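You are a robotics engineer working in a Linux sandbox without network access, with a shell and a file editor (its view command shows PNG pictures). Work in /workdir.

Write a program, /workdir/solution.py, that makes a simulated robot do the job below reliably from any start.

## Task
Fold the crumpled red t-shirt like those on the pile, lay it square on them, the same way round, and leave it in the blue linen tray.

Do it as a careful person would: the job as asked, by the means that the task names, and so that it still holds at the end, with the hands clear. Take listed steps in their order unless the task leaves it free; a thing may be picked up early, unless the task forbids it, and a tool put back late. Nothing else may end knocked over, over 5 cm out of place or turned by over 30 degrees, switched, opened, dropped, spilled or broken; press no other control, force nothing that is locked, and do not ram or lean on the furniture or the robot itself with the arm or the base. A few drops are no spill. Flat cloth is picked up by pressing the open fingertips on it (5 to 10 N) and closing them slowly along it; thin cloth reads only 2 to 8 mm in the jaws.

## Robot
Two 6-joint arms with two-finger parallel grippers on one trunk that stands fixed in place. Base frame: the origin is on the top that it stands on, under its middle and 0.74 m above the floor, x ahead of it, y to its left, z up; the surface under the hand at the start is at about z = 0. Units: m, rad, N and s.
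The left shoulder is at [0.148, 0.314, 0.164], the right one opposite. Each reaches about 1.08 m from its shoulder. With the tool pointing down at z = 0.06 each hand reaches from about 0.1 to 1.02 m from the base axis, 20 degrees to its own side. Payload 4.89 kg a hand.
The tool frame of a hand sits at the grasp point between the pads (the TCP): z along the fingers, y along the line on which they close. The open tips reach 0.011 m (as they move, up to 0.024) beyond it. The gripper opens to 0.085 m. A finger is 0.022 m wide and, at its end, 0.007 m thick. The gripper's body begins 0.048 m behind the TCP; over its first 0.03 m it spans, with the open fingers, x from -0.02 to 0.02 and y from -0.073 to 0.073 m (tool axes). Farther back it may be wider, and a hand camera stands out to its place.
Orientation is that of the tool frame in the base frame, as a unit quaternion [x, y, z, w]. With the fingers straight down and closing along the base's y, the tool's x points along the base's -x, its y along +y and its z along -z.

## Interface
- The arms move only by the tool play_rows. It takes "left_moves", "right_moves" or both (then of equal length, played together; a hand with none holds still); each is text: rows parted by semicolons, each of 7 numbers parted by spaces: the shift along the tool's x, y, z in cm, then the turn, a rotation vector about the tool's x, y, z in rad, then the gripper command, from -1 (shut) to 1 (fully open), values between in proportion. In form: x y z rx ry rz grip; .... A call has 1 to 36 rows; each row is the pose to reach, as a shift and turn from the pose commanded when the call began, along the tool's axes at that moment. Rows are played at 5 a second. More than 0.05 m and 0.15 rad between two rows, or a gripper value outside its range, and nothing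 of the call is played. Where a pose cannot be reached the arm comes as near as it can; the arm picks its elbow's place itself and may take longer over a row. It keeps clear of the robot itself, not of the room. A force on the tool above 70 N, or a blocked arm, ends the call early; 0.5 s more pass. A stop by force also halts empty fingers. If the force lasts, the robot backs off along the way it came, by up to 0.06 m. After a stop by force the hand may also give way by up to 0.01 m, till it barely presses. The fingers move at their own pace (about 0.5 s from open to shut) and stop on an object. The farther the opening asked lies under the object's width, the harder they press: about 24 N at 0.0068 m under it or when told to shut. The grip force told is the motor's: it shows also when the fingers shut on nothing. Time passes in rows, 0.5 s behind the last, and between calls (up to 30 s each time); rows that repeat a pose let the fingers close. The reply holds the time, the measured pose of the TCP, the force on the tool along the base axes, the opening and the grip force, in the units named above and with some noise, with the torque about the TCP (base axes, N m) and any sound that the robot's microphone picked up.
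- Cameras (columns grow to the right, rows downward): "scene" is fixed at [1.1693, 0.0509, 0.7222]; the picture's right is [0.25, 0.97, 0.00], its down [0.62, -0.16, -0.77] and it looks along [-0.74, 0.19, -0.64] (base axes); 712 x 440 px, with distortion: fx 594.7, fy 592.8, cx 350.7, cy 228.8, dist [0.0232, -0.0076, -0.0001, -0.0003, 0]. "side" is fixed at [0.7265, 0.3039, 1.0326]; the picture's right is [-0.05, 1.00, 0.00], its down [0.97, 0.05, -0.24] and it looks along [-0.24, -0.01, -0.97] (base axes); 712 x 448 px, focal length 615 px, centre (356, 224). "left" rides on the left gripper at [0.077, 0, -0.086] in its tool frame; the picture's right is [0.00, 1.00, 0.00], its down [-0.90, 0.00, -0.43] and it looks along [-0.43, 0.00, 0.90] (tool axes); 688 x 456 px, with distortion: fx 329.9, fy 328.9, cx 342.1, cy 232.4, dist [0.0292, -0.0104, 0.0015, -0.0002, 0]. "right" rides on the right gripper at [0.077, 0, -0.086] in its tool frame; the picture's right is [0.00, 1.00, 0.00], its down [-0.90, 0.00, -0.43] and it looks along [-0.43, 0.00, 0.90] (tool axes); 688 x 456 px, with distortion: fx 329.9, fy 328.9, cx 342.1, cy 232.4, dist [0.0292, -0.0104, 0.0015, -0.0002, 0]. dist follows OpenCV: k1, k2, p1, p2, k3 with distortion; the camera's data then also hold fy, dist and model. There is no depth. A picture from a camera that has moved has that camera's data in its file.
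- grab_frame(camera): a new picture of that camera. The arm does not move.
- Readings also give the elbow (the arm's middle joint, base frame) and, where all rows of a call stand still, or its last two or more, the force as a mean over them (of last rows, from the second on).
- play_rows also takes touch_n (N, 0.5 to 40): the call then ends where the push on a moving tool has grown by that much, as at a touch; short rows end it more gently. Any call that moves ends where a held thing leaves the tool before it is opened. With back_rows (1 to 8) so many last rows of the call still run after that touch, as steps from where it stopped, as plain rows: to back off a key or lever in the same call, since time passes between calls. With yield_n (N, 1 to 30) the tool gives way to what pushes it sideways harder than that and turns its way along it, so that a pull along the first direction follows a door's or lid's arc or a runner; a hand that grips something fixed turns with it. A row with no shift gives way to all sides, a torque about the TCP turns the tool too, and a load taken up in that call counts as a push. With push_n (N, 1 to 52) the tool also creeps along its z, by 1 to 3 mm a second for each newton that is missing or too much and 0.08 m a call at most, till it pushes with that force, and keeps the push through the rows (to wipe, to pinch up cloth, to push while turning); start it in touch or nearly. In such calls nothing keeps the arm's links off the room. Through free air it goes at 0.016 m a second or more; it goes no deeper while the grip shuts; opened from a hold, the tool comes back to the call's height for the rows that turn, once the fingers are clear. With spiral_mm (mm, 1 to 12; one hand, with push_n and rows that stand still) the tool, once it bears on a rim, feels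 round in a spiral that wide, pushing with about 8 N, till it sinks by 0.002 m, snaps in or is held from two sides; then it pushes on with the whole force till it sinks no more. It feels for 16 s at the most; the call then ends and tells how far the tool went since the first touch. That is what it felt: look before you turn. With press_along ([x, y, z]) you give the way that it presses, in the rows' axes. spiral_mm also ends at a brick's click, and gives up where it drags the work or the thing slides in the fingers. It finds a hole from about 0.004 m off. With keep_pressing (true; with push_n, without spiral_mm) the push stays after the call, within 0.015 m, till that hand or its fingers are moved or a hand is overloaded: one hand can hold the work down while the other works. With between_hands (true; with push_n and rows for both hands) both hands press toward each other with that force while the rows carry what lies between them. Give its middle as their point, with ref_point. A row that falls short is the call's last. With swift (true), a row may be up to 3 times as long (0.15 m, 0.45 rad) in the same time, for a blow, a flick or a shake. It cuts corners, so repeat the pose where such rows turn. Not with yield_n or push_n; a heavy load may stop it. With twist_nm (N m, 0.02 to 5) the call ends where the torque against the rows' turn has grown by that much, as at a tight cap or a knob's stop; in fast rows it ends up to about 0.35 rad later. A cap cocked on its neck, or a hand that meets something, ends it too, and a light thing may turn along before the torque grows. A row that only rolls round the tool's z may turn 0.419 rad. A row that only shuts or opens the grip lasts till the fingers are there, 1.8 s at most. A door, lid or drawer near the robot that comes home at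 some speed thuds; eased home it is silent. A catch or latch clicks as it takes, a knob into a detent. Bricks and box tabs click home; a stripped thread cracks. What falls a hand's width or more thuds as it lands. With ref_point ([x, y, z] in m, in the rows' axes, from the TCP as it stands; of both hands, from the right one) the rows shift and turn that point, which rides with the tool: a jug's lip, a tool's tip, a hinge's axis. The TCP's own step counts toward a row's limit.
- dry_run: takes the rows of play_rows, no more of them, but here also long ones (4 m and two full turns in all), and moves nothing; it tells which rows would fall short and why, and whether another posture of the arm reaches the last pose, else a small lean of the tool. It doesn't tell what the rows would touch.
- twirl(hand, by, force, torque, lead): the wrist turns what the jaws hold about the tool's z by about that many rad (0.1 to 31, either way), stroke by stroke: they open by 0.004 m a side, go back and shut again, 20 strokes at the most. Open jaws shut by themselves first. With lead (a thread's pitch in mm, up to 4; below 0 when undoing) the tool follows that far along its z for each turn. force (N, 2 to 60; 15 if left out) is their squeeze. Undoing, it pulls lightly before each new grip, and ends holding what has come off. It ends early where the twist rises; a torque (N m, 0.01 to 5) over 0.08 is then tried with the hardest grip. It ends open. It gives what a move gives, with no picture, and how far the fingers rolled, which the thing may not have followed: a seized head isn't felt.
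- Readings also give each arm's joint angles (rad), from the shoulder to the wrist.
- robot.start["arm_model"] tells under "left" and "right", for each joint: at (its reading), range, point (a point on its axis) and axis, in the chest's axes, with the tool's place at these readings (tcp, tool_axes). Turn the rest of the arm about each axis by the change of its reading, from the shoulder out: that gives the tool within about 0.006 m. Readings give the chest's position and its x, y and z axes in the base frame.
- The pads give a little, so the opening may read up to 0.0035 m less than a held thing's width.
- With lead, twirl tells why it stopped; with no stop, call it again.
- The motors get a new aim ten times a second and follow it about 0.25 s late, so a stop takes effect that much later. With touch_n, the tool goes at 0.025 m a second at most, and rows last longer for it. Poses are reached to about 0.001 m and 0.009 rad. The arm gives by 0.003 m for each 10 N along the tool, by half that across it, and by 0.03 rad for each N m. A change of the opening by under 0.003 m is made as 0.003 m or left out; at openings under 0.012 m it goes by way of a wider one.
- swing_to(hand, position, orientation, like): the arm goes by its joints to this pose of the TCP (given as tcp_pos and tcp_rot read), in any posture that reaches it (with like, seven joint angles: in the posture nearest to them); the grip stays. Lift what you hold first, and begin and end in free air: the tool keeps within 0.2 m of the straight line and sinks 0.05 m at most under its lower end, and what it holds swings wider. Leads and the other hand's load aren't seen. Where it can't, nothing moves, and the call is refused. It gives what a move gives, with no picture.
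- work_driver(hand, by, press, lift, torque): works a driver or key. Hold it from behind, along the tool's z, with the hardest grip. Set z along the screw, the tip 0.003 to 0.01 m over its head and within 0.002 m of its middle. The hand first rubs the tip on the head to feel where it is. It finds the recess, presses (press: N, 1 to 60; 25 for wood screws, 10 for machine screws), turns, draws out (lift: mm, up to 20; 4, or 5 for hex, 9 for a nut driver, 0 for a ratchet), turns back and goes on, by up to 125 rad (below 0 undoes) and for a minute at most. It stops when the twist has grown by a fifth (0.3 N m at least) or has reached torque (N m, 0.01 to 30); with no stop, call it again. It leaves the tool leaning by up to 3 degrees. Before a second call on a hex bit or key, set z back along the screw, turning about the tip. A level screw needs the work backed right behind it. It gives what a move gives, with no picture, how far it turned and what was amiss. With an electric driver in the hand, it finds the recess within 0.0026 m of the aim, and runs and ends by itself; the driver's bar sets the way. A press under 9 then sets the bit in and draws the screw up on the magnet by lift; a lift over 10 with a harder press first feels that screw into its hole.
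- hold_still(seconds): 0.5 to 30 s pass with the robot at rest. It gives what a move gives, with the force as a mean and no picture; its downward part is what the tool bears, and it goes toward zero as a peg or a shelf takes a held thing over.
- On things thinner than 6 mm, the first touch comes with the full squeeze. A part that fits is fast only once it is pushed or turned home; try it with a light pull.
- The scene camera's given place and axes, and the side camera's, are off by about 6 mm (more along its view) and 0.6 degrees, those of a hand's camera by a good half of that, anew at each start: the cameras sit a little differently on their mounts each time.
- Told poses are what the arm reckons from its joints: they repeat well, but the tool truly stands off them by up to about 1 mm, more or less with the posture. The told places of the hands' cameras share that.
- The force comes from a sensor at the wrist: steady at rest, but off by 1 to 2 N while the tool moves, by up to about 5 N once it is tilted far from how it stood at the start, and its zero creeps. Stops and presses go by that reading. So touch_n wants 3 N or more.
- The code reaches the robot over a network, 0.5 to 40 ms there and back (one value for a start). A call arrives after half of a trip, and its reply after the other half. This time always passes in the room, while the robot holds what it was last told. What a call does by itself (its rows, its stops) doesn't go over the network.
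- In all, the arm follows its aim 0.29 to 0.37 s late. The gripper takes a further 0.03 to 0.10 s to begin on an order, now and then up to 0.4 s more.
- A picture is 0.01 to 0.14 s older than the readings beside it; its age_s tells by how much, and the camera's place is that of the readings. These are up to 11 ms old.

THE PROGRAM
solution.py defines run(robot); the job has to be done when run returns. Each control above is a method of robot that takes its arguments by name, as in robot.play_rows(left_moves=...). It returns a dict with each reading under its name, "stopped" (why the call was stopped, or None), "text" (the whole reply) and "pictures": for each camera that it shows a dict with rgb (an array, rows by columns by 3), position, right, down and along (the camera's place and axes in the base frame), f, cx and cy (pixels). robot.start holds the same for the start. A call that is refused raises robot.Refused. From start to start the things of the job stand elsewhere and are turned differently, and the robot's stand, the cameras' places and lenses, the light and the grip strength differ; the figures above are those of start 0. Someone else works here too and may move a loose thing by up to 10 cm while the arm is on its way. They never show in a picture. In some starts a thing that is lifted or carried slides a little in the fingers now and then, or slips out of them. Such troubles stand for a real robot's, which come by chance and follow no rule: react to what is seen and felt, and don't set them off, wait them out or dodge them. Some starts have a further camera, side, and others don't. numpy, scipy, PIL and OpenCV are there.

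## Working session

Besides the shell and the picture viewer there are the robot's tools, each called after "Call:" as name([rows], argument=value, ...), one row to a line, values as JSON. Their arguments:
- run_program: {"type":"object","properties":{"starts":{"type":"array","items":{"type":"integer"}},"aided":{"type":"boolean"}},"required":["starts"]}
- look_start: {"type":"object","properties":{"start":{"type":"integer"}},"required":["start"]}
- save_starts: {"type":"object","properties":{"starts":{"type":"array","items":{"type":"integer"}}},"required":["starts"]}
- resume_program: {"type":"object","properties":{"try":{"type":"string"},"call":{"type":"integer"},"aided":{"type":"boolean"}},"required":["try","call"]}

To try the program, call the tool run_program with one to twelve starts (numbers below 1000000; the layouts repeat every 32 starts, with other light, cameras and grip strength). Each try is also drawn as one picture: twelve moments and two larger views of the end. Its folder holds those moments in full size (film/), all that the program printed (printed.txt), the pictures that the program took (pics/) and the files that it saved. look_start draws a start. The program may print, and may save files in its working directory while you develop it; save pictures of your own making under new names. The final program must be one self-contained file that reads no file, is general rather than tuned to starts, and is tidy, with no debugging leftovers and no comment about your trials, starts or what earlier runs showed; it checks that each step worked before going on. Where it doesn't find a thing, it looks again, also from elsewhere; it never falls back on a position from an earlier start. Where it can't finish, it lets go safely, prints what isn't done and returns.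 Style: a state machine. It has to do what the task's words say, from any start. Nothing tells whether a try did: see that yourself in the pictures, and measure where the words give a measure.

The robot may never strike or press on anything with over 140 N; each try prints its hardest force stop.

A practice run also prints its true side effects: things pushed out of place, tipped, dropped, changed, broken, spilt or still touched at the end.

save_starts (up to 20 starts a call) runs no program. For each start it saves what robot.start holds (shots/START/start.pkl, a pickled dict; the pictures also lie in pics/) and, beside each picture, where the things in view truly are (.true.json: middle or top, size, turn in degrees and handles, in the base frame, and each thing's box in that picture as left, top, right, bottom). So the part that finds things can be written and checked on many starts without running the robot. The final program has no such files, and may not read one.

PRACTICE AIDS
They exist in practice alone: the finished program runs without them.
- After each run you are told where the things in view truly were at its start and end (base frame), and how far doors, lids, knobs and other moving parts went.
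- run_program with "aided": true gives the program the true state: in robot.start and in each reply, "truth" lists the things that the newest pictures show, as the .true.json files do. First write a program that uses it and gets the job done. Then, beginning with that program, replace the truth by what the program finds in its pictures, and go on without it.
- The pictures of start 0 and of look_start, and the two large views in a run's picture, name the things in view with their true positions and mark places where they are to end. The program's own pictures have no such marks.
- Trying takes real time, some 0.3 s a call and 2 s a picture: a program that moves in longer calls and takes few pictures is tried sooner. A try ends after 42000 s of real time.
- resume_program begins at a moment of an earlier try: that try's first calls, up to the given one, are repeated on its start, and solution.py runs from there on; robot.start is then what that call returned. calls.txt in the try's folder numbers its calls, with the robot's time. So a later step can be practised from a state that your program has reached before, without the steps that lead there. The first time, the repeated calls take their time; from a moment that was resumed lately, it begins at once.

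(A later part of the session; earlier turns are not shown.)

```bash
cd /workdir && ls && wc -l src/*.py src_v1/*.py && cat build.sh real.sh && cat src/a_arms.py
```

```text
build.sh
devsol.py
exp
final.py
pics
real.sh
runs
shots
sim
solution.py
src
src_v1
start0
tools
view
   415 src/a_arms.py
   346 src/b_eyes.py
   623 src/c_job.py
   104 src/dev.py
   415 src_v1/a_arms.py
   336 src_v1/b_eyes.py
   704 src_v1/c_job.py
   104 src_v1/dev.py
  3047 total
#!/bin/sh
cd /workdir/src; cat a_arms.py b_eyes.py c_job.py > /workdir/final.py; cat /workdir/final.py dev.py "$@" > /workdir/devsol.py
#!/bin/sh
# real.sh "DEV options" [extra src]
cd /workdir; o=$1; shift; ./build.sh "$@"; cp devsol.py solution.py; echo "DEV.update($o)" >> solution.py
"""Fold the crumpled red t-shirt and lay it square on the pile in the linen tray.

The shirt is spread by holding it at two corners and drawing it over the table until it lies flat
on its face. One side is folded in and the hem is brought up to the shoulders. Lifted by the folded
side, it is then let down on the pile in a zigzag that tucks the other side under. Every state
begins with a look, and whatever goes wrong leads back to spreading.
"""
import copy
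import itertools
import math
from collections import namedtuple

import cv2
import numpy as np
from scipy.optimize import minimize
from scipy.spatial.transform import Rotation

PI = math.pi


class Trouble(Exception):
    """A step did not do what it should."""


class NoWay(Trouble):
    """The arms cannot make a move."""


# ---------------------------------------------------------------- plane geometry

def unit(angle):
    return np.stack([np.cos(angle), np.sin(angle)], -1)


def bearing(vector):
    return np.arctan2(vector[..., 1], vector[..., 0])


def length(vector):
    return np.linalg.norm(vector, axis=-1)


def wrap(angle, middle=0.0):
    return (angle - middle + PI) % (2 * PI) - PI + middle


class Frame:
    """A place and heading on the table, or an array of them."""

    def __init__(self, origin, angle):
        self.origin, self.angle = np.asarray(origin, float), angle
        self.x, self.y = unit(angle), unit(angle + PI / 2)

    def world(self, points):
        points = np.asarray(points, float)
        return self.origin + points[..., :1] * self.x + points[..., 1:2] * self.y

    def local(self, points):
        offset = np.asarray(points, float)[..., :2] - self.origin
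        return np.stack([(offset * self.x).sum(-1), (offset * self.y).sum(-1)], -1)

    def moved(self, shift):
        return Frame(self.world(shift), self.angle)


def outside_box(points, half):
    """Signed distance from a box that is centred on the origin."""
    excess = np.abs(points) - half
    return length(np.maximum(excess, 0)) + np.minimum(excess.max(-1), 0)


# ---------------------------------------------------------------- the things of the job

TRAY_HALF = np.array([0.195, 0.16])
TRAY_RIM = 0.009
PILE_HALF = np.array([0.186, 0.143])
PILE_TOP = 0.043
COUNTER_TOP, CLUTTER_TOP = 0.125, 0.4


def off_robot(points):
    """How far points on the table are from the feet of the robot's mast and arms."""
    return np.min([length(points) - 0.05] + [length(points - base[:2]) - 0.08 for base in BASES.values()], 0)


class Room:
    """What the arms have to keep clear of. The tray's x points away from the collars."""

    def __init__(self, cameras):
        self.cameras = np.array(cameras).reshape(-1, 3)
        self.table = self.table_half = self.tray = None
        self.slack = 0.0

    def for_pushing(self):
        """The same room for a hand that has to touch the tray and come close to the counter."""
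        room = copy.copy(self)
        room.tray, room.slack = None, 0.035
        return room

    def on_table(self, points):
        return -outside_box(self.table.local(points), self.table_half)

    def off_tray(self, points):
        return outside_box(self.tray.local(points), TRAY_HALF)

    def off_counter(self, points):
        """How far points are from the table's left edge, where a counter adjoins."""
        return self.table_half[1] - self.table.local(points)[..., 1]

    def free(self, points):
        """How far points lie inside the bare part of the table."""
        return np.min([self.on_table(points), self.off_tray(points), off_robot(points)], 0)

    def clearance(self, centres, radii):
        x, y, z = np.moveaxis(centres, -1, 0)
        gaps = [z, np.hypot(x + 0.1 * z, y) - 0.045]
        gaps += [length(centres - camera) - 0.07 for camera in self.cameras]
        if self.tray is not None:
            gaps.append(np.hypot(np.maximum(self.off_tray(centres) + 0.012, 0), np.maximum(z - PILE_TOP, 0)))
        if self.table is not None:
            beside = self.off_counter(centres)
            gaps += [np.maximum(beside + self.slack, z - COUNTER_TOP), np.maximum(beside + 0.08, z - CLUTTER_TOP)]
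        return np.min(gaps, 0) - radii


# ---------------------------------------------------------------- the arms

HANDS = ("left", "right")
OTHER = {"left": "right", "right": "left"}
BASES = {"left": np.array([0.06, 0.42, 0.164]), "right": np.array([0.06, -0.42, 0.164])}
UP = np.array([0.0, 0.0, 1.0])
DOWN = Rotation.from_quat([0, 1, 0, 0])
FINGERTIP = 0.022
OPEN, AJAR, SHUT = 1.0, 0.0, -1.0

# A pose is the fingertips' place, the hand's heading, its lean along and across that, and the grip.
YAW, PITCH, ROLL, GRIP = 3, 4, 5, 6
ANY_LEAN = np.array([lean for lean in itertools.product(np.arange(-4, 5) * 0.3, repeat=2)
                     if math.hypot(*lean) < 1.3])
BOTH_TIPS_DOWN = np.array([(pitch, 0.0) for pitch in np.arange(-5, 6) * 0.2])

Aim = namedtuple("Aim", "point yaw grip leans", defaults=[ANY_LEAN])
Step = namedtuple("Step", "speed aims pause", defaults=[0.0])
Leg = namedtuple("Leg", "poses seconds")

GRIPPER = np.array([[0, 0, -0.07], [0, 0.045, -0.05], [0, -0.045, -0.05], [0.077, 0, -0.09],
                    [0, 0.02, -0.005], [0, -0.02, -0.005]])
RADII = np.repeat([0.075, 0.06, 0.065, 0.048, 0.046, 0.035, 0.028, 0.016], [2, 6, 2, 10, 6, 1, 3, 2])
MOVING = slice(5, -2)


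def attitude(poses):
    zero = np.zeros(len(poses))
    turn = Rotation.from_rotvec(np.c_[zero, zero, poses[:, YAW]])
    return turn * Rotation.from_rotvec(np.c_[poses[:, ROLL], -poses[:, PITCH], zero]) * DOWN


def arm_shape(hand, poses):
    """Centres of the spheres that cover the arm, and its leeway at each of its limits (1 is ample)."""
    axes = attitude(poses).as_matrix()
    along, base, inward = axes[:, :, 2], BASES[hand], 1 if hand == "right" else -1
    tcp = poses[:, :3] - FINGERTIP * along - base
    wrist = tcp - 0.242 * along
    radius = np.maximum(length(wrist[:, :2]), 0.134)
    azimuth = bearing(wrist) - inward * np.arcsin(0.1333 / radius)
    ahead = np.c_[unit(azimuth), 0 * azimuth]
    normal = np.cross(UP, ahead)
    link = np.cross(along, normal)
    spread = length(link)
    link /= spread[:, None] + 1e-9
    offset = inward * normal
    forearm = wrist - 0.0997 * link - 0.1333 * offset
    span = length(forearm)
    bend = np.arccos(np.clip((span ** 2 - 0.425 ** 2 - 0.3922 ** 2) / (2 * 0.425 * 0.3922), -1, 1))
    lift = (np.arctan2((forearm * ahead).sum(1), forearm[:, 2])
            - np.arctan2(0.3922 * np.sin(bend), 0.425 + 0.3922 * np.cos(bend)))
    elbow = 0.425 * (np.sin(lift)[:, None] * ahead + np.cos(lift)[:, None] * UP)
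    roll = wrap(np.arctan2((axes[:, :, 1] * link).sum(1), -(axes[:, :, 0] * link).sum(1)), azimuth - poses[:, YAW])
    links = [(0 * offset - 0.1 * UP, 0 * offset, 2), (0.138 * offset, elbow + 0.138 * offset, 6),
             (elbow + 0.07 * offset, elbow, 2), (0.85 * elbow + 0.15 * forearm, forearm, 7),
             (forearm + 0.045 * offset, forearm + 0.133 * offset, 3), (wrist - 0.05 * link, wrist, 2),
             (wrist + 0.04 * along, wrist + 0.15 * along, 4)]
    centres = [np.linspace(start, end, count, axis=1) for start, end, count in links]
    centres.append(tcp[:, None] + GRIPPER @ axes.transpose(0, 2, 1))
    centres = np.concatenate(centres, 1)
    itself = length(centres[:, -10:, None] - centres[:, None, :6]) - RADII[-10:, None] - RADII[:6]
    leeway = [(0.808 - span) / 0.04, (span - 0.2) / 0.06, (radius - 0.235) / 0.04, (spread - 0.3) / 0.2,
              (2.9 - np.abs(roll)) / 0.4, (itself.min((1, 2)) - 0.03) / 0.04]
    return centres + base, np.stack(leeway, 1)


def arm_gaps(left, right):
    """The least gap between every one of some shapes of the left arm and of the right one."""
    a, b = (shapes.reshape(-1, 3).astype(np.float32) for shapes in (left, right))
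    distance = np.sqrt(np.maximum((a * a).sum(1)[:, None] + (b * b).sum(1) - 2 * a @ b.T, 0))
    distance = distance.reshape(len(left), len(RADII), len(right), len(RADII))
    return ((distance - RADII.astype(np.float32)).min(3) - RADII[:, None]).min(1)


def strain(leeway):
    return np.where(leeway < 0, np.inf, 2 * np.clip(1 - leeway, 0, 1) ** 2)


def cheapest(costs, changes):
    """Dynamic programming over a chain of choices; changes holds one matrix for each axis of a cost."""
    totals = [costs[0]]
    for cost, change in zip(costs[1:], changes):
        total = totals[-1]
        for matrix in change:
            total = (total[..., None] + matrix.reshape(len(matrix), *[1] * (total.ndim - 1), -1)).min(0)
        totals.append(total + cost)
    picks = [np.unravel_index(totals[-1].argmin(), totals[-1].shape)]
    for total, change in zip(totals[-2::-1], changes[::-1]):
        total = total + sum(np.ix_(*[matrix[:, k] for matrix, k in zip(change, picks[-1])]))
        picks.append(np.unravel_index(total.argmin(), total.shape))
    return totals[-1].min(), picks[::-1]


class Course:
    """The leans open to one hand along a chain of aims."""

    def __init__(self, hand, aims, room, extra):
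        poses = [np.c_[np.tile([*aim.point, aim.yaw], (len(aim.leans), 1)), aim.leans,
                       np.full(len(aim.leans), aim.grip)] for aim in aims]
        stacked = np.vstack(poses)
        shapes, leeway = arm_shape(hand, stacked)
        gap = room.clearance(shapes[:, MOVING], RADII[MOVING]).min(1)
        cost = strain(leeway).sum(1) + 0.3 * strain(gap / 0.015) + 0.5 * length(stacked[:, PITCH:GRIP]) ** 2
        cost[0] = extra
        cuts = np.cumsum([len(p) for p in poses])[:-1]
        keep = [np.isfinite(c) for c in np.split(cost, cuts)]
        self.cost = np.inf
        if all(k.any() for k in keep):
            self.poses, self.shapes, self.costs = ([part[k] for part, k in zip(np.split(whole, cuts), keep)]
                                                   for whole in (stacked, shapes, cost))
            self.changes = [0.25 * length(a[:, None, PITCH:GRIP] - b[:, PITCH:GRIP]) ** 2
                            / (length(a[0, :3] - b[0, :3]) + 0.003) for a, b in zip(self.poses, self.poses[1:])]
            self.cost = cheapest(self.costs, [[c] for c in self.changes])[0]


class Arms:
    """Plans and plays moves of both hands."""

    def __init__(self, robot, room):
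        self.robot, self.room = robot, room
        self.pose, self.holding = {}, set()
        self.read(robot.start)

    def read(self, reply):
        self.reply = reply
        for hand in HANDS:
            turn = Rotation.from_quat(reply[hand + "_tcp_rot"])
            point = np.array(reply[hand + "_tcp_pos"]) + turn.apply(FINGERTIP * UP)
            _, _, z, w = (turn * DOWN.inv()).as_quat()
            last = self.pose.get(hand, [0, 0, 0, bearing(point - BASES[hand]), 0, 0, OPEN])
            yaw = wrap(2 * math.atan2(z, w), last[YAW])
            roll, pitch, _ = (Rotation.from_rotvec(-yaw * UP) * turn * DOWN.inv()).as_rotvec()
            self.pose[hand] = np.array([*point, yaw, -pitch, roll, last[GRIP]])

    def point(self, hand):
        return self.pose[hand][:3].copy()

    def gap(self, hand):
        return self.reply[hand + "_finger_gap"]

    def backward(self, hand, distance):
        return attitude(self.pose[hand][None]).apply(-distance * UP)[0]

    def here(self, hand, shift=(0, 0, 0), grip=None):
        pose = self.pose[hand]
        return Aim(pose[:3] + shift, pose[YAW], pose[GRIP] if grip is None else grip, pose[None, PITCH:GRIP])

    def plan(self, *legs, twists=(0.0,), period=PI, loose=(), room=None):
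        """Chooses the leans for legs of steps and returns the cost and the legs to follow.

        A hand that holds nothing, or is named as loose, may have one of the twists and any number of
        periods added to its yaws. The others keep the twist that they have toward their first aim.
        """
        steps = [step for leg in legs for step in leg]
        ends = {}
        for hand in HANDS:
            pose = self.pose[hand]
            ends[hand] = [Aim(pose[:3], pose[YAW], pose[GRIP], pose[None, PITCH:GRIP])]
            for step in steps:
                ends[hand].append(step.aims.get(hand, ends[hand][-1]))
        counts = [max(math.ceil(max(length(np.subtract(aims[k + 1].point, aims[k].point)) / 0.14,
                                    3 if k == 0 else abs(aims[k + 1].yaw - aims[k].yaw) / 0.6, 1))
                      for aims in ends.values()) for k in range(len(steps))]
        bound = self.holding - set(loose)
        options = [self.courses(hand, ends[hand], counts, twists, period, hand in bound, room or self.room)
                   for hand in HANDS]
        best = (np.inf,)
        for left, right in sorted(itertools.product(*options), key=lambda pair: pair[0].cost + pair[1].cost)[:12]:
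            if left.cost + right.cost > best[0] - 1:
                break
            costs = [a[:, None] + b + 2 * strain((arm_gaps(p, q) - 0.01) / 0.05) if k else a[:, None] + b
                     for k, (a, b, p, q) in enumerate(zip(left.costs, right.costs, left.shapes, right.shapes))]
            cost, picks = cheapest(costs, list(zip(left.changes, right.changes)))
            if cost < best[0]:
                best = cost, np.array([[p[i], q[j]] for p, q, (i, j) in zip(left.poses, right.poses, picks)])
        if len(best) == 1:
            raise NoWay("the arms cannot make the move")
        return best[0], self.timed(best[1], legs, counts)

    @staticmethod
    def courses(hand, ends, counts, twists, period, bound, room):
        moved = [aim is not ends[0] for aim in ends]
        if not any(moved):
            turns = [(0.0, 0.0)]
        else:
            first = ends[moved.index(True)]
            if bound:
                turns = [(ends[0].yaw - first.yaw, 0.0)]
            else:
                middle = bearing(np.asarray(first.point) - BASES[hand])
                turns = [(twist + k * period, 2 * abs(twist) + 0.3 * abs(first.yaw + twist + k * period - ends[0].yaw))
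                         for twist in twists for k in range(-4, 5)
                         if abs(first.yaw + twist + k * period - middle) < 3.2]
        found = []
        for turn, extra in turns:
            turned = [aim._replace(yaw=aim.yaw + turn * flag) for aim, flag in zip(ends, moved)]
            chain = turned[:1]
            for a, b, count in zip(turned, turned[1:], counts):
                far = length(np.subtract(a.point, b.point)) > 0.06 or abs(a.yaw - b.yaw) > 0.3
                for share in np.arange(1, count) / count:
                    point, yaw = (np.multiply(p, 1 - share) + np.multiply(q, share) for p, q in zip(a[:2], b[:2]))
                    chain.append(Aim(point, yaw, b.grip, np.vstack([ANY_LEAN] * int(far) + [a.leans[:1], b.leans])))
                chain.append(b)
            found.append(Course(hand, chain, room, extra))
        return [course for course in found if course.cost < np.inf]

    @staticmethod
    def timed(nodes, legs, counts):
        done, counts, result = 0, iter(counts), []
        for leg in legs:
            poses, seconds = [nodes[done]], [0.0]
            for step in leg:
                for _ in range(next(counts)):
                    done += 1
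                    change = nodes[done] - poses[-1]
                    turn = length(change[:, YAW:GRIP]).max()
                    seconds.append(max(length(change[:, :3]).max() / step.speed, turn / 1.4, 0.01))
                    poses.append(nodes[done])
                if step.pause:
                    poses.append(poses[-1])
                    seconds.append(step.pause)
            result.append(Leg(np.array(poses), np.cumsum(seconds)))
        return result

    def follow(self, leg, **options):
        count = math.ceil(leg.seconds[-1] / 0.2)
        times = np.arange(1, count + 1) / count * leg.seconds[-1]
        nodes = np.array([[self.pose[hand] for hand in HANDS], *leg.poses[1:]]).reshape(len(leg.poses), -1)
        rows = np.array([np.interp(times, leg.seconds, column) for column in nodes.T]).T.reshape(count, 2, -1)
        shapes = [arm_shape(hand, rows[:, k])[0] for k, hand in enumerate(HANDS)]
        if np.diag(arm_gaps(*shapes)).min() < -0.005:
            raise NoWay("the arms would meet")
        for first in range(0, count, 36):
            stopped = self.play({hand: rows[first:first + 36, k] for k, hand in enumerate(HANDS)}, **options)
            if stopped:
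                return stopped
        if max(length(self.point(hand) - rows[-1, k, :3]) for k, hand in enumerate(HANDS)) > 0.02:
            raise Trouble("an arm fell short")
        return None

    def go(self, *steps, **options):
        self.follow(self.plan(steps, **options)[1][0])

    def play(self, rows, **options):
        """Plays rows of poses for some hands; returns why a touch ended them, if one did."""
        for hand, poses in rows.items():
            poses = np.vstack([self.pose[hand], poses])
            turns = attitude(poses)
            tcp = poses[:, :3] - turns.apply(FINGERTIP * UP)
            back = turns[0].inv()
            table = np.c_[100 * back.apply(tcp - tcp[0]), (back * turns).as_rotvec(), poses[:, GRIP].clip(-1, 1)]
            options[hand + "_moves"] = "; ".join(" ".join(f"{v:.4f}" for v in row) for row in table[1:])
            if length(np.diff(tcp, axis=0)).max() > 0.049 or (turns[:-1].inv() * turns[1:]).magnitude().max() > 0.145:
                options["swift"] = True
        try:
            reply = self.robot.play_rows(**options)
        except self.robot.Refused as refusal:
            raise NoWay(f"a move was refused: {refusal}") from refusal
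        for hand, poses in rows.items():
            self.pose[hand] = poses[-1]
        self.read(reply)
        lost = {hand for hand in self.holding if self.gap(hand) < 0.0012}
        self.holding -= lost
        if lost:
            raise Trouble("the cloth slipped out of the " + " and the ".join(sorted(lost)) + " hand")
        if reply["stopped"] and ("touch_n" not in options or "limit" in reply["stopped"]):
            raise Trouble(reply["stopped"])
        return reply["stopped"]

    def still(self, hands, grips, rises=0.0):
        """Rows that work the fingers and at most raise the hands a little."""
        rows = {hand: np.tile(self.pose[hand], (len(grips), 1)) for hand in hands}
        for poses in rows.values():
            poses[:, GRIP] = grips
            poses[:, 2] += rises
        return rows

    def pinch(self, hands):
        """Presses the open fingertips on the cloth and closes them."""
        grip = self.pose[hands[0]][GRIP]
        self.play(self.still(hands, [grip] * 3 + [SHUT]), push_n=7)
        caught = {hand for hand in hands if self.gap(hand) > 0.0014}
        self.holding |= caught
        if len(caught) < len(hands):
            raise Trouble("a pinch caught no cloth")

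    def release(self, hands=HANDS, rise=0.11):
        """Opens the fingers and raises them clear."""
        self.holding -= set(hands)
        self.play(self.still(hands, [AJAR] * 5, rise * np.array([0, 0.04, 0.27, 0.64, 1])))
```

```bash
cd /workdir && cat src/b_eyes.py
```

```text
# ---------------------------------------------------------------- seeing

CELL = 0.0025
CORNER = np.array([-0.4, -0.85])
GRID = CORNER + CELL * np.stack(np.meshgrid(np.arange(620), np.arange(760), indexing="ij"), -1).astype(np.float32)
FINGER = np.array([[x, y, z] for x in (-0.017, 0.017)
                   for y, z in [(0.038, 0.016), (0.06, 0.016), (0.03, -0.05), (0.09, -0.025), (0.09, -0.05)]])


def project(picture, points):
    offset = points - np.float32(picture["position"])
    x, y, depth = (offset @ np.float32(picture[axis]) for axis in ("right", "down", "along"))
    x, y = x / np.maximum(depth, 1e-3), y / np.maximum(depth, 1e-3)
    k1, k2, p1, p2, k3 = np.float32(picture.get("dist", [0] * 5))
    r2 = np.minimum(x * x + y * y, 3)
    gain = 1 + r2 * (k1 + r2 * (k2 + r2 * k3))
    x, y = (x * gain + np.clip(2 * p1 * x * y + p2 * (r2 + 2 * x * x), -0.1, 0.1),
            y * gain + np.clip(2 * p2 * x * y + p1 * (r2 + 2 * y * y), -0.1, 0.1))
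    return np.stack([picture["f"] * x + picture["cx"], picture.get("fy", picture["f"]) * y + picture["cy"]], -1), depth


def sample(image, points, blank=0):
    """Values of a map of the table at points."""
    cells = ((np.asarray(points) - CORNER) / CELL).astype(np.float32)
    rows = cells.reshape(-1, cells.shape[-2] if cells.ndim > 1 else 1, 2)
    values = cv2.remap(image.astype(np.float32, copy=False), rows[..., 1], rows[..., 0], cv2.INTER_LINEAR,
                       borderValue=blank)
    return values.reshape(cells.shape[:-1])


def disc(radius):
    size = 2 * round(radius / CELL) + 1
    return cv2.getStructuringElement(cv2.MORPH_ELLIPSE, (size, size))


def morph(mask, operation, radius):
    return cv2.morphologyEx(mask.astype(np.uint8), operation, disc(radius)) > 0


def distance_to(mask):
    return cv2.distanceTransform((~mask).astype(np.uint8), cv2.DIST_L2, 5) * CELL


def signed_distance(outline):
    """A map of how far inside an outline each place is."""
    mask = np.zeros(GRID.shape[:2], np.uint8)
    cv2.fillPoly(mask, [((outline - CORNER) / CELL)[:, ::-1].round().astype(np.int32)], 1)
    return distance_to(mask == 0) - distance_to(mask > 0)


def largest(mask):
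    """The largest patch of a mask, with its holes filled."""
    patch = np.zeros(mask.shape, np.uint8)
    rings, _ = cv2.findContours(mask.astype(np.uint8), cv2.RETR_EXTERNAL, cv2.CHAIN_APPROX_NONE)
    if rings:
        cv2.drawContours(patch, [max(rings, key=cv2.contourArea)], 0, 1, -1)
    return patch > 0


def area(mask):
    return mask.sum() * CELL ** 2


def box(half):
    return np.array([[1, 1], [-1, 1], [-1, -1], [1, -1]]) * half


def inner_points(outline, step):
    """A lattice of points that fills an outline."""
    low, high = outline.min(0), outline.max(0)
    counts = np.ceil((high - low) / step)
    axes = [a + (np.arange(n) + 0.5) / n * (b - a) for a, b, n in zip(low, high, counts)]
    ring = outline.astype(np.float32)
    return np.array([p for p in itertools.product(*axes) if cv2.pointPolygonTest(ring, p, False) > 0])


def rim_points(outline, step):
    """Points all along an outline."""
    return np.vstack([np.linspace(a, b, math.ceil(length(b - a) / step), endpoint=False)
                      for a, b in zip(outline, np.roll(outline, -1, 0))])


def cover_points(outline):
    return np.vstack([inner_points(outline, 0.07), rim_points(outline, 0.05)])


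def fit(points, evidence, guesses, blur=0.006):
    """The frame, at or near one of the guesses, in which the points gather the most evidence."""
    coarse, fine = (cv2.GaussianBlur(evidence.astype(np.float32), (0, 0), width / CELL) for width in (0.02, blur))

    def descend(image, start, reach):
        return minimize(lambda p: -sample(image, Frame(p[:2], p[2]).world(points)).mean(), start, method="Nelder-Mead",
                        options=dict(initial_simplex=start + reach * np.diag([1, 1, 3, 0])[:, :3],
                                     xatol=reach / 30, fatol=1, maxfev=150))

    rough = sorted((descend(coarse, np.r_[g.origin, g.angle], 0.04) for g in guesses), key=lambda r: r.fun)
    best = min((descend(fine, r.x, 0.012) for r in rough[:3]), key=lambda r: r.fun)
    return Frame(best.x[:2], best.x[2])


class View:
    """A hand camera's picture in colours relative to the table's, and the part that the robot leaves clear."""

    def __init__(self, picture, hand, arms):
        self.picture = picture
        rgb = cv2.GaussianBlur(picture["rgb"].astype(np.float32), (0, 0), 0.7)
        clear = np.ones(rgb.shape[:2], np.uint8)
        for arm in HANDS:
            spheres = arm_shape(arm, arms.pose[arm][None])[0][0][:-10 if arm == hand else None]
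            pixels, depth = project(picture, spheres)
            for (u, v), z, radius in zip(pixels, depth, RADII):
                if z > 0.07:
                    stretch = math.hypot(picture["f"], u - picture["cx"], v - picture["cy"])
                    if stretch < 2.2 * picture["f"]:
                        cv2.circle(clear, (int(u), int(v)), int(stretch * (radius + 0.012) / z), 0, -1)
        turn = attitude(arms.pose[hand][None])[0]
        for side in (1, -1):
            corners = arms.point(hand) + turn.apply(FINGER * [1, side, 1] - FINGERTIP * UP)
            cv2.fillConvexPoly(clear, cv2.convexHull(project(picture, corners)[0].astype(np.int32)), 0)
        pixels = rgb[clear > 0][::7]
        low, high = np.percentile(pixels.min(1), [80, 95])
        white = pixels[(pixels.min(1) >= low) & (pixels.min(1) <= high)].mean(0)
        self.layers = np.dstack([rgb / white, clear]).astype(np.float32)

    def from_above(self, height):
        pixels, depth = project(self.picture, np.dstack([GRID, np.full(GRID.shape[:2], height, np.float32)]))
        layers = cv2.remap(self.layers, pixels.astype(np.float32), None, cv2.INTER_LINEAR)
        return layers[..., :3], (layers[..., 3] > 0.99) & (depth > 0.05)


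class Plan:
    """What some views show of a level plane, as maps."""

    def __init__(self, views, height):
        shape = GRID.shape[:2]
        self.seen, self.blue, self.yellow, unlike = (np.zeros(shape, bool) for _ in range(4))
        self.light = np.zeros(shape, np.float32)
        for view in views:
            colour, clear = view.from_above(height)
            r, g, b = np.moveaxis(colour, -1, 0)
            self.seen |= clear
            self.blue |= clear & (b - r > 0.35 * b + 0.03) & (b > 1.2 * g)
            yellow = clear & (r - b > 0.4 * r + 0.1) & (g > 0.68 * r)
            self.yellow |= yellow
            unlike |= clear & ~yellow & (r - (g + b) / 2 < 0.22 * r + 0.015)
            self.light = np.maximum(self.light, colour.min(-1) * clear)
        self.red = morph(self.seen & ~unlike, cv2.MORPH_OPEN, 0.003)
        self.yellow = morph(self.yellow, cv2.MORPH_OPEN, 0.005)


def find_tray(views):
    """The tray's frame: blue along its rim, red inside and nothing of either around it."""
    plan = Plan(views, TRAY_RIM)
    rim = plan.blue & (distance_to(plan.red) < 0.04) & (distance_to(plan.light > 0.6) < 0.04)
    patch = largest(morph(rim, cv2.MORPH_DILATE, 0.04)) & rim
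    if area(patch) < 0.003:
        raise Trouble("the tray is not in sight")
    pile = largest(plan.red & (distance_to(patch) < 0.18))
    evidence = 2.0 * plan.blue + 0.3 * plan.red - (plan.seen & ~plan.blue & ~pile)
    guesses = [Frame(GRID[mask].mean(0), angle) for mask in (patch, pile) for angle in np.arange(4) * PI / 4]
    tray = fit(inner_points(box(TRAY_HALF), 0.008), evidence, guesses, 0.004)
    return tray, sample(plan.seen, tray.world(inner_points(box(TRAY_HALF + 0.02), 0.02))).mean()


def find_pile(views, tray):
    """The frame of the pile's top shirt, whose x points away from the collar."""
    plan = Plan(views, PILE_TOP)
    top = largest(plan.red & (outside_box(tray.local(GRID), TRAY_HALF) < 0.02))
    points = inner_points(PILE_OUTLINE, 0.006)
    return fit(points, 2.0 * top - plan.seen, [tray, Frame(tray.origin, tray.angle + PI)], 0.004)


def find_table(views, tray):
    """The table's frame and half size, from the straight lines where its pale top ends."""
    plan = Plan(views, 0.0)
    light = cv2.GaussianBlur(plan.light, (0, 0), 1.5)
    slope = np.dstack(np.gradient(light))
    plain = morph(plan.seen & ~plan.red & ~plan.blue, cv2.MORPH_ERODE, 0.012)
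    edge = plain & (length(slope) > 0.022) & (light > 0.5) & (outside_box(tray.local(GRID), TRAY_HALF) > 0.005)
    points, outward, weight = GRID[edge], bearing(-slope[edge]), length(slope[edge])
    pale = GRID[largest(morph(light > 0.65, cv2.MORPH_OPEN, 0.02))]
    best = (-1,)
    for angle in tray.angle + np.arange(-0.3, 0.3, 0.01):
        score, limits = 0, []
        for normal in angle + np.arange(4) * PI / 2:
            facing = np.abs(wrap(outward - normal)) < 0.35
            least = max(tray.origin @ unit(normal) + 0.14, *(base[:2] @ unit(normal) + 0.04 for base in BASES.values()))
            votes, bins = np.histogram(points[facing] @ unit(normal), np.arange(least, 1.2, 0.004),
                                       weights=weight[facing])
            votes = np.convolve(votes, [1, 2, 1], "same")
            score += votes.max()
            limits.append(bins[votes.argmax()] + 0.002 if votes.max() > 15 else None)
        best = max(best, (score, angle, limits))
    _, angle, limits = best
    far, left, near, right = (limit or np.percentile(pale @ unit(angle + k * PI / 2), 99.5)
                              for k, limit in enumerate(limits))
    return Frame([0, 0], angle).moved([(far - near) / 2, (left - right) / 2]), np.array([far + near, left + right]) / 2


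def symmetric(half):
    return np.vstack([half, np.flip(half, 0) * [1, -1]])


# The flat shirt: x from the hem toward the collar, y to the left of that.
HALF_OUTLINE = np.array([(0, 0.233), (0.406, 0.24), (0.387, 0.292), (0.503, 0.375), (0.603, 0.208), (0.65, 0.075),
                         (0.632, 0.03)])
OUTLINE = symmetric(HALF_OUTLINE)
COVER = cover_points(OUTLINE)
INSIDE = signed_distance(OUTLINE)
SHIRT_LENGTH, SHOULDER = OUTLINE[:, 0].max(), 0.625
SIDE_FOLD = PILE_HALF[1]
STRIP = symmetric(np.vstack([[(0, SIDE_FOLD), (SHOULDER, SIDE_FOLD)], HALF_OUTLINE[-2:]]))
PILE_OUTLINE = symmetric(np.array([PILE_HALF, (-0.15, 0.143), (-0.186, 0.073), (-0.172, 0.03)]))
# The hem's corners and the sleeves' tips, by kind and side: the place and the way that it points.
CORNERS = {(kind, side): (HALF_OUTLINE[k] * [1, side], side * way) for side in (1, -1)
           for kind, k, way in [("hem", 0, 0.75 * PI), ("sleeve", 3, 0.435 * PI)]}
PRINT = np.array([0.465, 0.0])
INSET = 0.02
HOLDS = [place - INSET * unit(bearing(place - COVER.mean(0))) for place in rim_points(OUTLINE, 0.035)]


def grasp_place(corner):
    place, way = CORNERS[corner]
    return place - INSET * unit(way)


class Cloth:
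    """The loose shirt as it lies on the table."""

    def __init__(self, views, room):
        plan = Plan(views, 0.006)
        self.bare = (room.on_table(GRID) > 0.005) & (room.off_tray(GRID) > 0.01)
        self.known = plan.seen & self.bare
        red = morph(plan.red & (room.on_table(GRID) > -0.02) & (room.off_tray(GRID) > 0.01), cv2.MORPH_CLOSE, 0.003)
        self.mask = largest(red)
        self.area = area(self.mask)
        if self.area < 0.004:
            raise Trouble("the shirt is not in sight")
        self.print = plan.yellow & self.mask
        self.face_up = area(self.print) > 0.001
        self.centre = GRID[self.mask].mean(0)
        self.clear = self.known & ~self.mask
        self.hidden = area(morph(self.mask, cv2.MORPH_DILATE, 0.01) & self.bare & ~plan.seen)
        rim = self.mask & ~morph(self.mask, cv2.MORPH_ERODE, CELL) & (distance_to(self.clear) < 0.006)
        self.rim = GRID[rim].astype(float)
        self.evidence = 1.0 * self.mask - self.clear

    def match(self, outline, angles):
        """The frame in which an outline covers the cloth best, and their intersection over union."""
        points = inner_points(outline, 0.01)
        middle = points.mean(0)
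        frame = fit(points - middle, self.evidence, [Frame(self.centre, angle) for angle in angles]).moved(-middle)
        size = cv2.contourArea(outline.astype(np.float32))
        both, bare = (sample(mask, frame.world(points)).mean() * size for mask in (self.mask, self.clear))
        return frame, both / (area(self.mask & self.known) + bare)

    def align(self, frame, points):
        """The frame near a given one that puts points on the cloth's rim, and how far they then are from it."""
        distance = np.abs(distance_to(self.mask) - distance_to(~self.mask))
        middle = points.mean(0)
        frame = fit(points - middle, np.exp(-distance / 0.012) * self.known, [frame.moved(middle)], CELL).moved(-middle)
        places = frame.world(points)
        return frame, np.where(sample(self.known, places) > 0.5, sample(distance, places), np.nan)

    def doubled(self, ends):
        """Fits a shirt that is doubled along a line near the ends that it was held by.

        Returns the intersection over union, that line's frame on the flat shirt and on the table, and
        how much of each layer is gathered in pleats along it.
        """
        line = Frame(ends.mean(0), bearing(ends[1] - ends[0]))
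        line = Frame(line.origin, line.angle + PI * (line.local(self.centre)[1] < 0))
        points = GRID[::5, ::5][(self.mask | self.clear & (distance_to(self.mask) < 0.2))[::5, ::5]]
        mask = sample(self.mask, points) > 0.5

        def frames(held, change):
            return (Frame(held.world([0, change[0]]), held.angle + change[1]),
                    Frame(line.world(change[2:4]), line.angle + change[4]), abs(change[5]))

        def misfit(change, held):
            held, fold, pleats = frames(held, change)
            local = fold.local(points)
            depth = np.maximum(*(sample(INSIDE, held.world((local + [0, pleats]) * [1, flip]), -1) for flip in (1, -1)))
            cover = np.clip(0.5 + np.minimum(depth, local[:, 1]) / 0.03, 0, 1)
            return (3 * np.sum((change * [1, 0.3, 1, 0.5, 0.3, 0.7]) ** 2)
                    - cover[mask].sum() / (mask.sum() + cover[~mask].sum()))

        start, span = np.array([0, 0, 0, -0.02, 0, 0.05]), min(length(ends[1] - ends[0]), 0.75)
        holds = [Frame((p + q) / 2, bearing(q - p)) for p, q in itertools.permutations(HOLDS, 2)
                 if p[1] > 0 and abs(length(q - p) - span) < 0.035]
        simplex = start + np.diag([0.03, 0.08, 0.03, 0.03, 0.08, 0.04, 0])[:, :6]
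        fits = [(minimize(misfit, start, (held,), "Nelder-Mead", options=dict(initial_simplex=simplex, maxfev=170)), held)
                for held in sorted(holds, key=lambda held: misfit(start, held))[:8]]
        if not fits:
            return 0, None, None, 0
        best, held = min(fits, key=lambda pair: pair[0].fun)
        return (-best.fun, *frames(held, best.x))

    def as_laid(self, ends):
        """Places for the fingers on the corners that lie open after the shirt was laid down doubled."""
        likeness, held, fold, pleats = self.doubled(ends)
        if likeness < 0.72:
            return {}
        mirror = int(np.sign(held.local(PRINT)[1]))
        apex = max(CORNERS, key=lambda corner: abs(held.local(CORNERS[corner][0])[1]))
        grasps = {}
        for (kind, side), (place, way) in CORNERS.items():
            x, y = held.local(place)
            point = fold.world([x, max(abs(y) - pleats, 0)])
            if (kind, side) == apex:
                grasps[kind, side * mirror] = self.grasp_near(point, fold.angle + np.sign(y) * (way - held.angle))
            elif length(ends - point).min() < 0.1:
                end = ends[length(ends - point).argmin()]
                grasps[kind, side * mirror] = self.grasp_near(end, bearing(end - ends.mean(0)), 0.09)
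        return grasps

    def grasp_near(self, place, way, radius=0.06):
        """A place for the fingers just inside the cloth's point that sticks out that way near a place."""
        near = self.rim[length(self.rim - place) < radius]
        if not len(near):
            return None
        tip = near[((near - place) @ unit(way) - 0.25 * length(near - place)).argmax()]
        inward = GRID[self.mask & (length(GRID - tip) < 0.04)].mean(0) - tip
        return tip + INSET * inward / length(inward)

    def tips(self):
        """Points of the outline with the way that they point, those that stick out the most first."""
        core = morph(self.mask, cv2.MORPH_OPEN, 0.0225)
        height = sample(distance_to(core if core.any() else self.mask) * (distance_to(self.print) > 0.06), self.rim)
        found = []
        for k in np.argsort(-height):
            if all(length(self.rim[k] - place) > 0.06 for place, _ in found):
                inward = GRID[self.mask & (length(GRID - self.rim[k]) < 0.04)].mean(0) - self.rim[k]
                found.append((self.rim[k], bearing(-inward)))
            if len(found) == 6:
                break
        return found

    def edge(self, frame, start, way):
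        """How far the cloth goes from a point of a frame along a direction of it, over a strip some centimetres wide."""
        along = np.arange(0, 0.5, CELL / 2)
        across = np.array([-way[1], way[0]]) * np.linspace(-0.015, 0.015, 5)[:, None, None]
        inside = sample(self.mask, frame.world(np.add(start, along[:, None] * way + across))) > 0.5
        return np.median(along[inside.argmin(1)])
```

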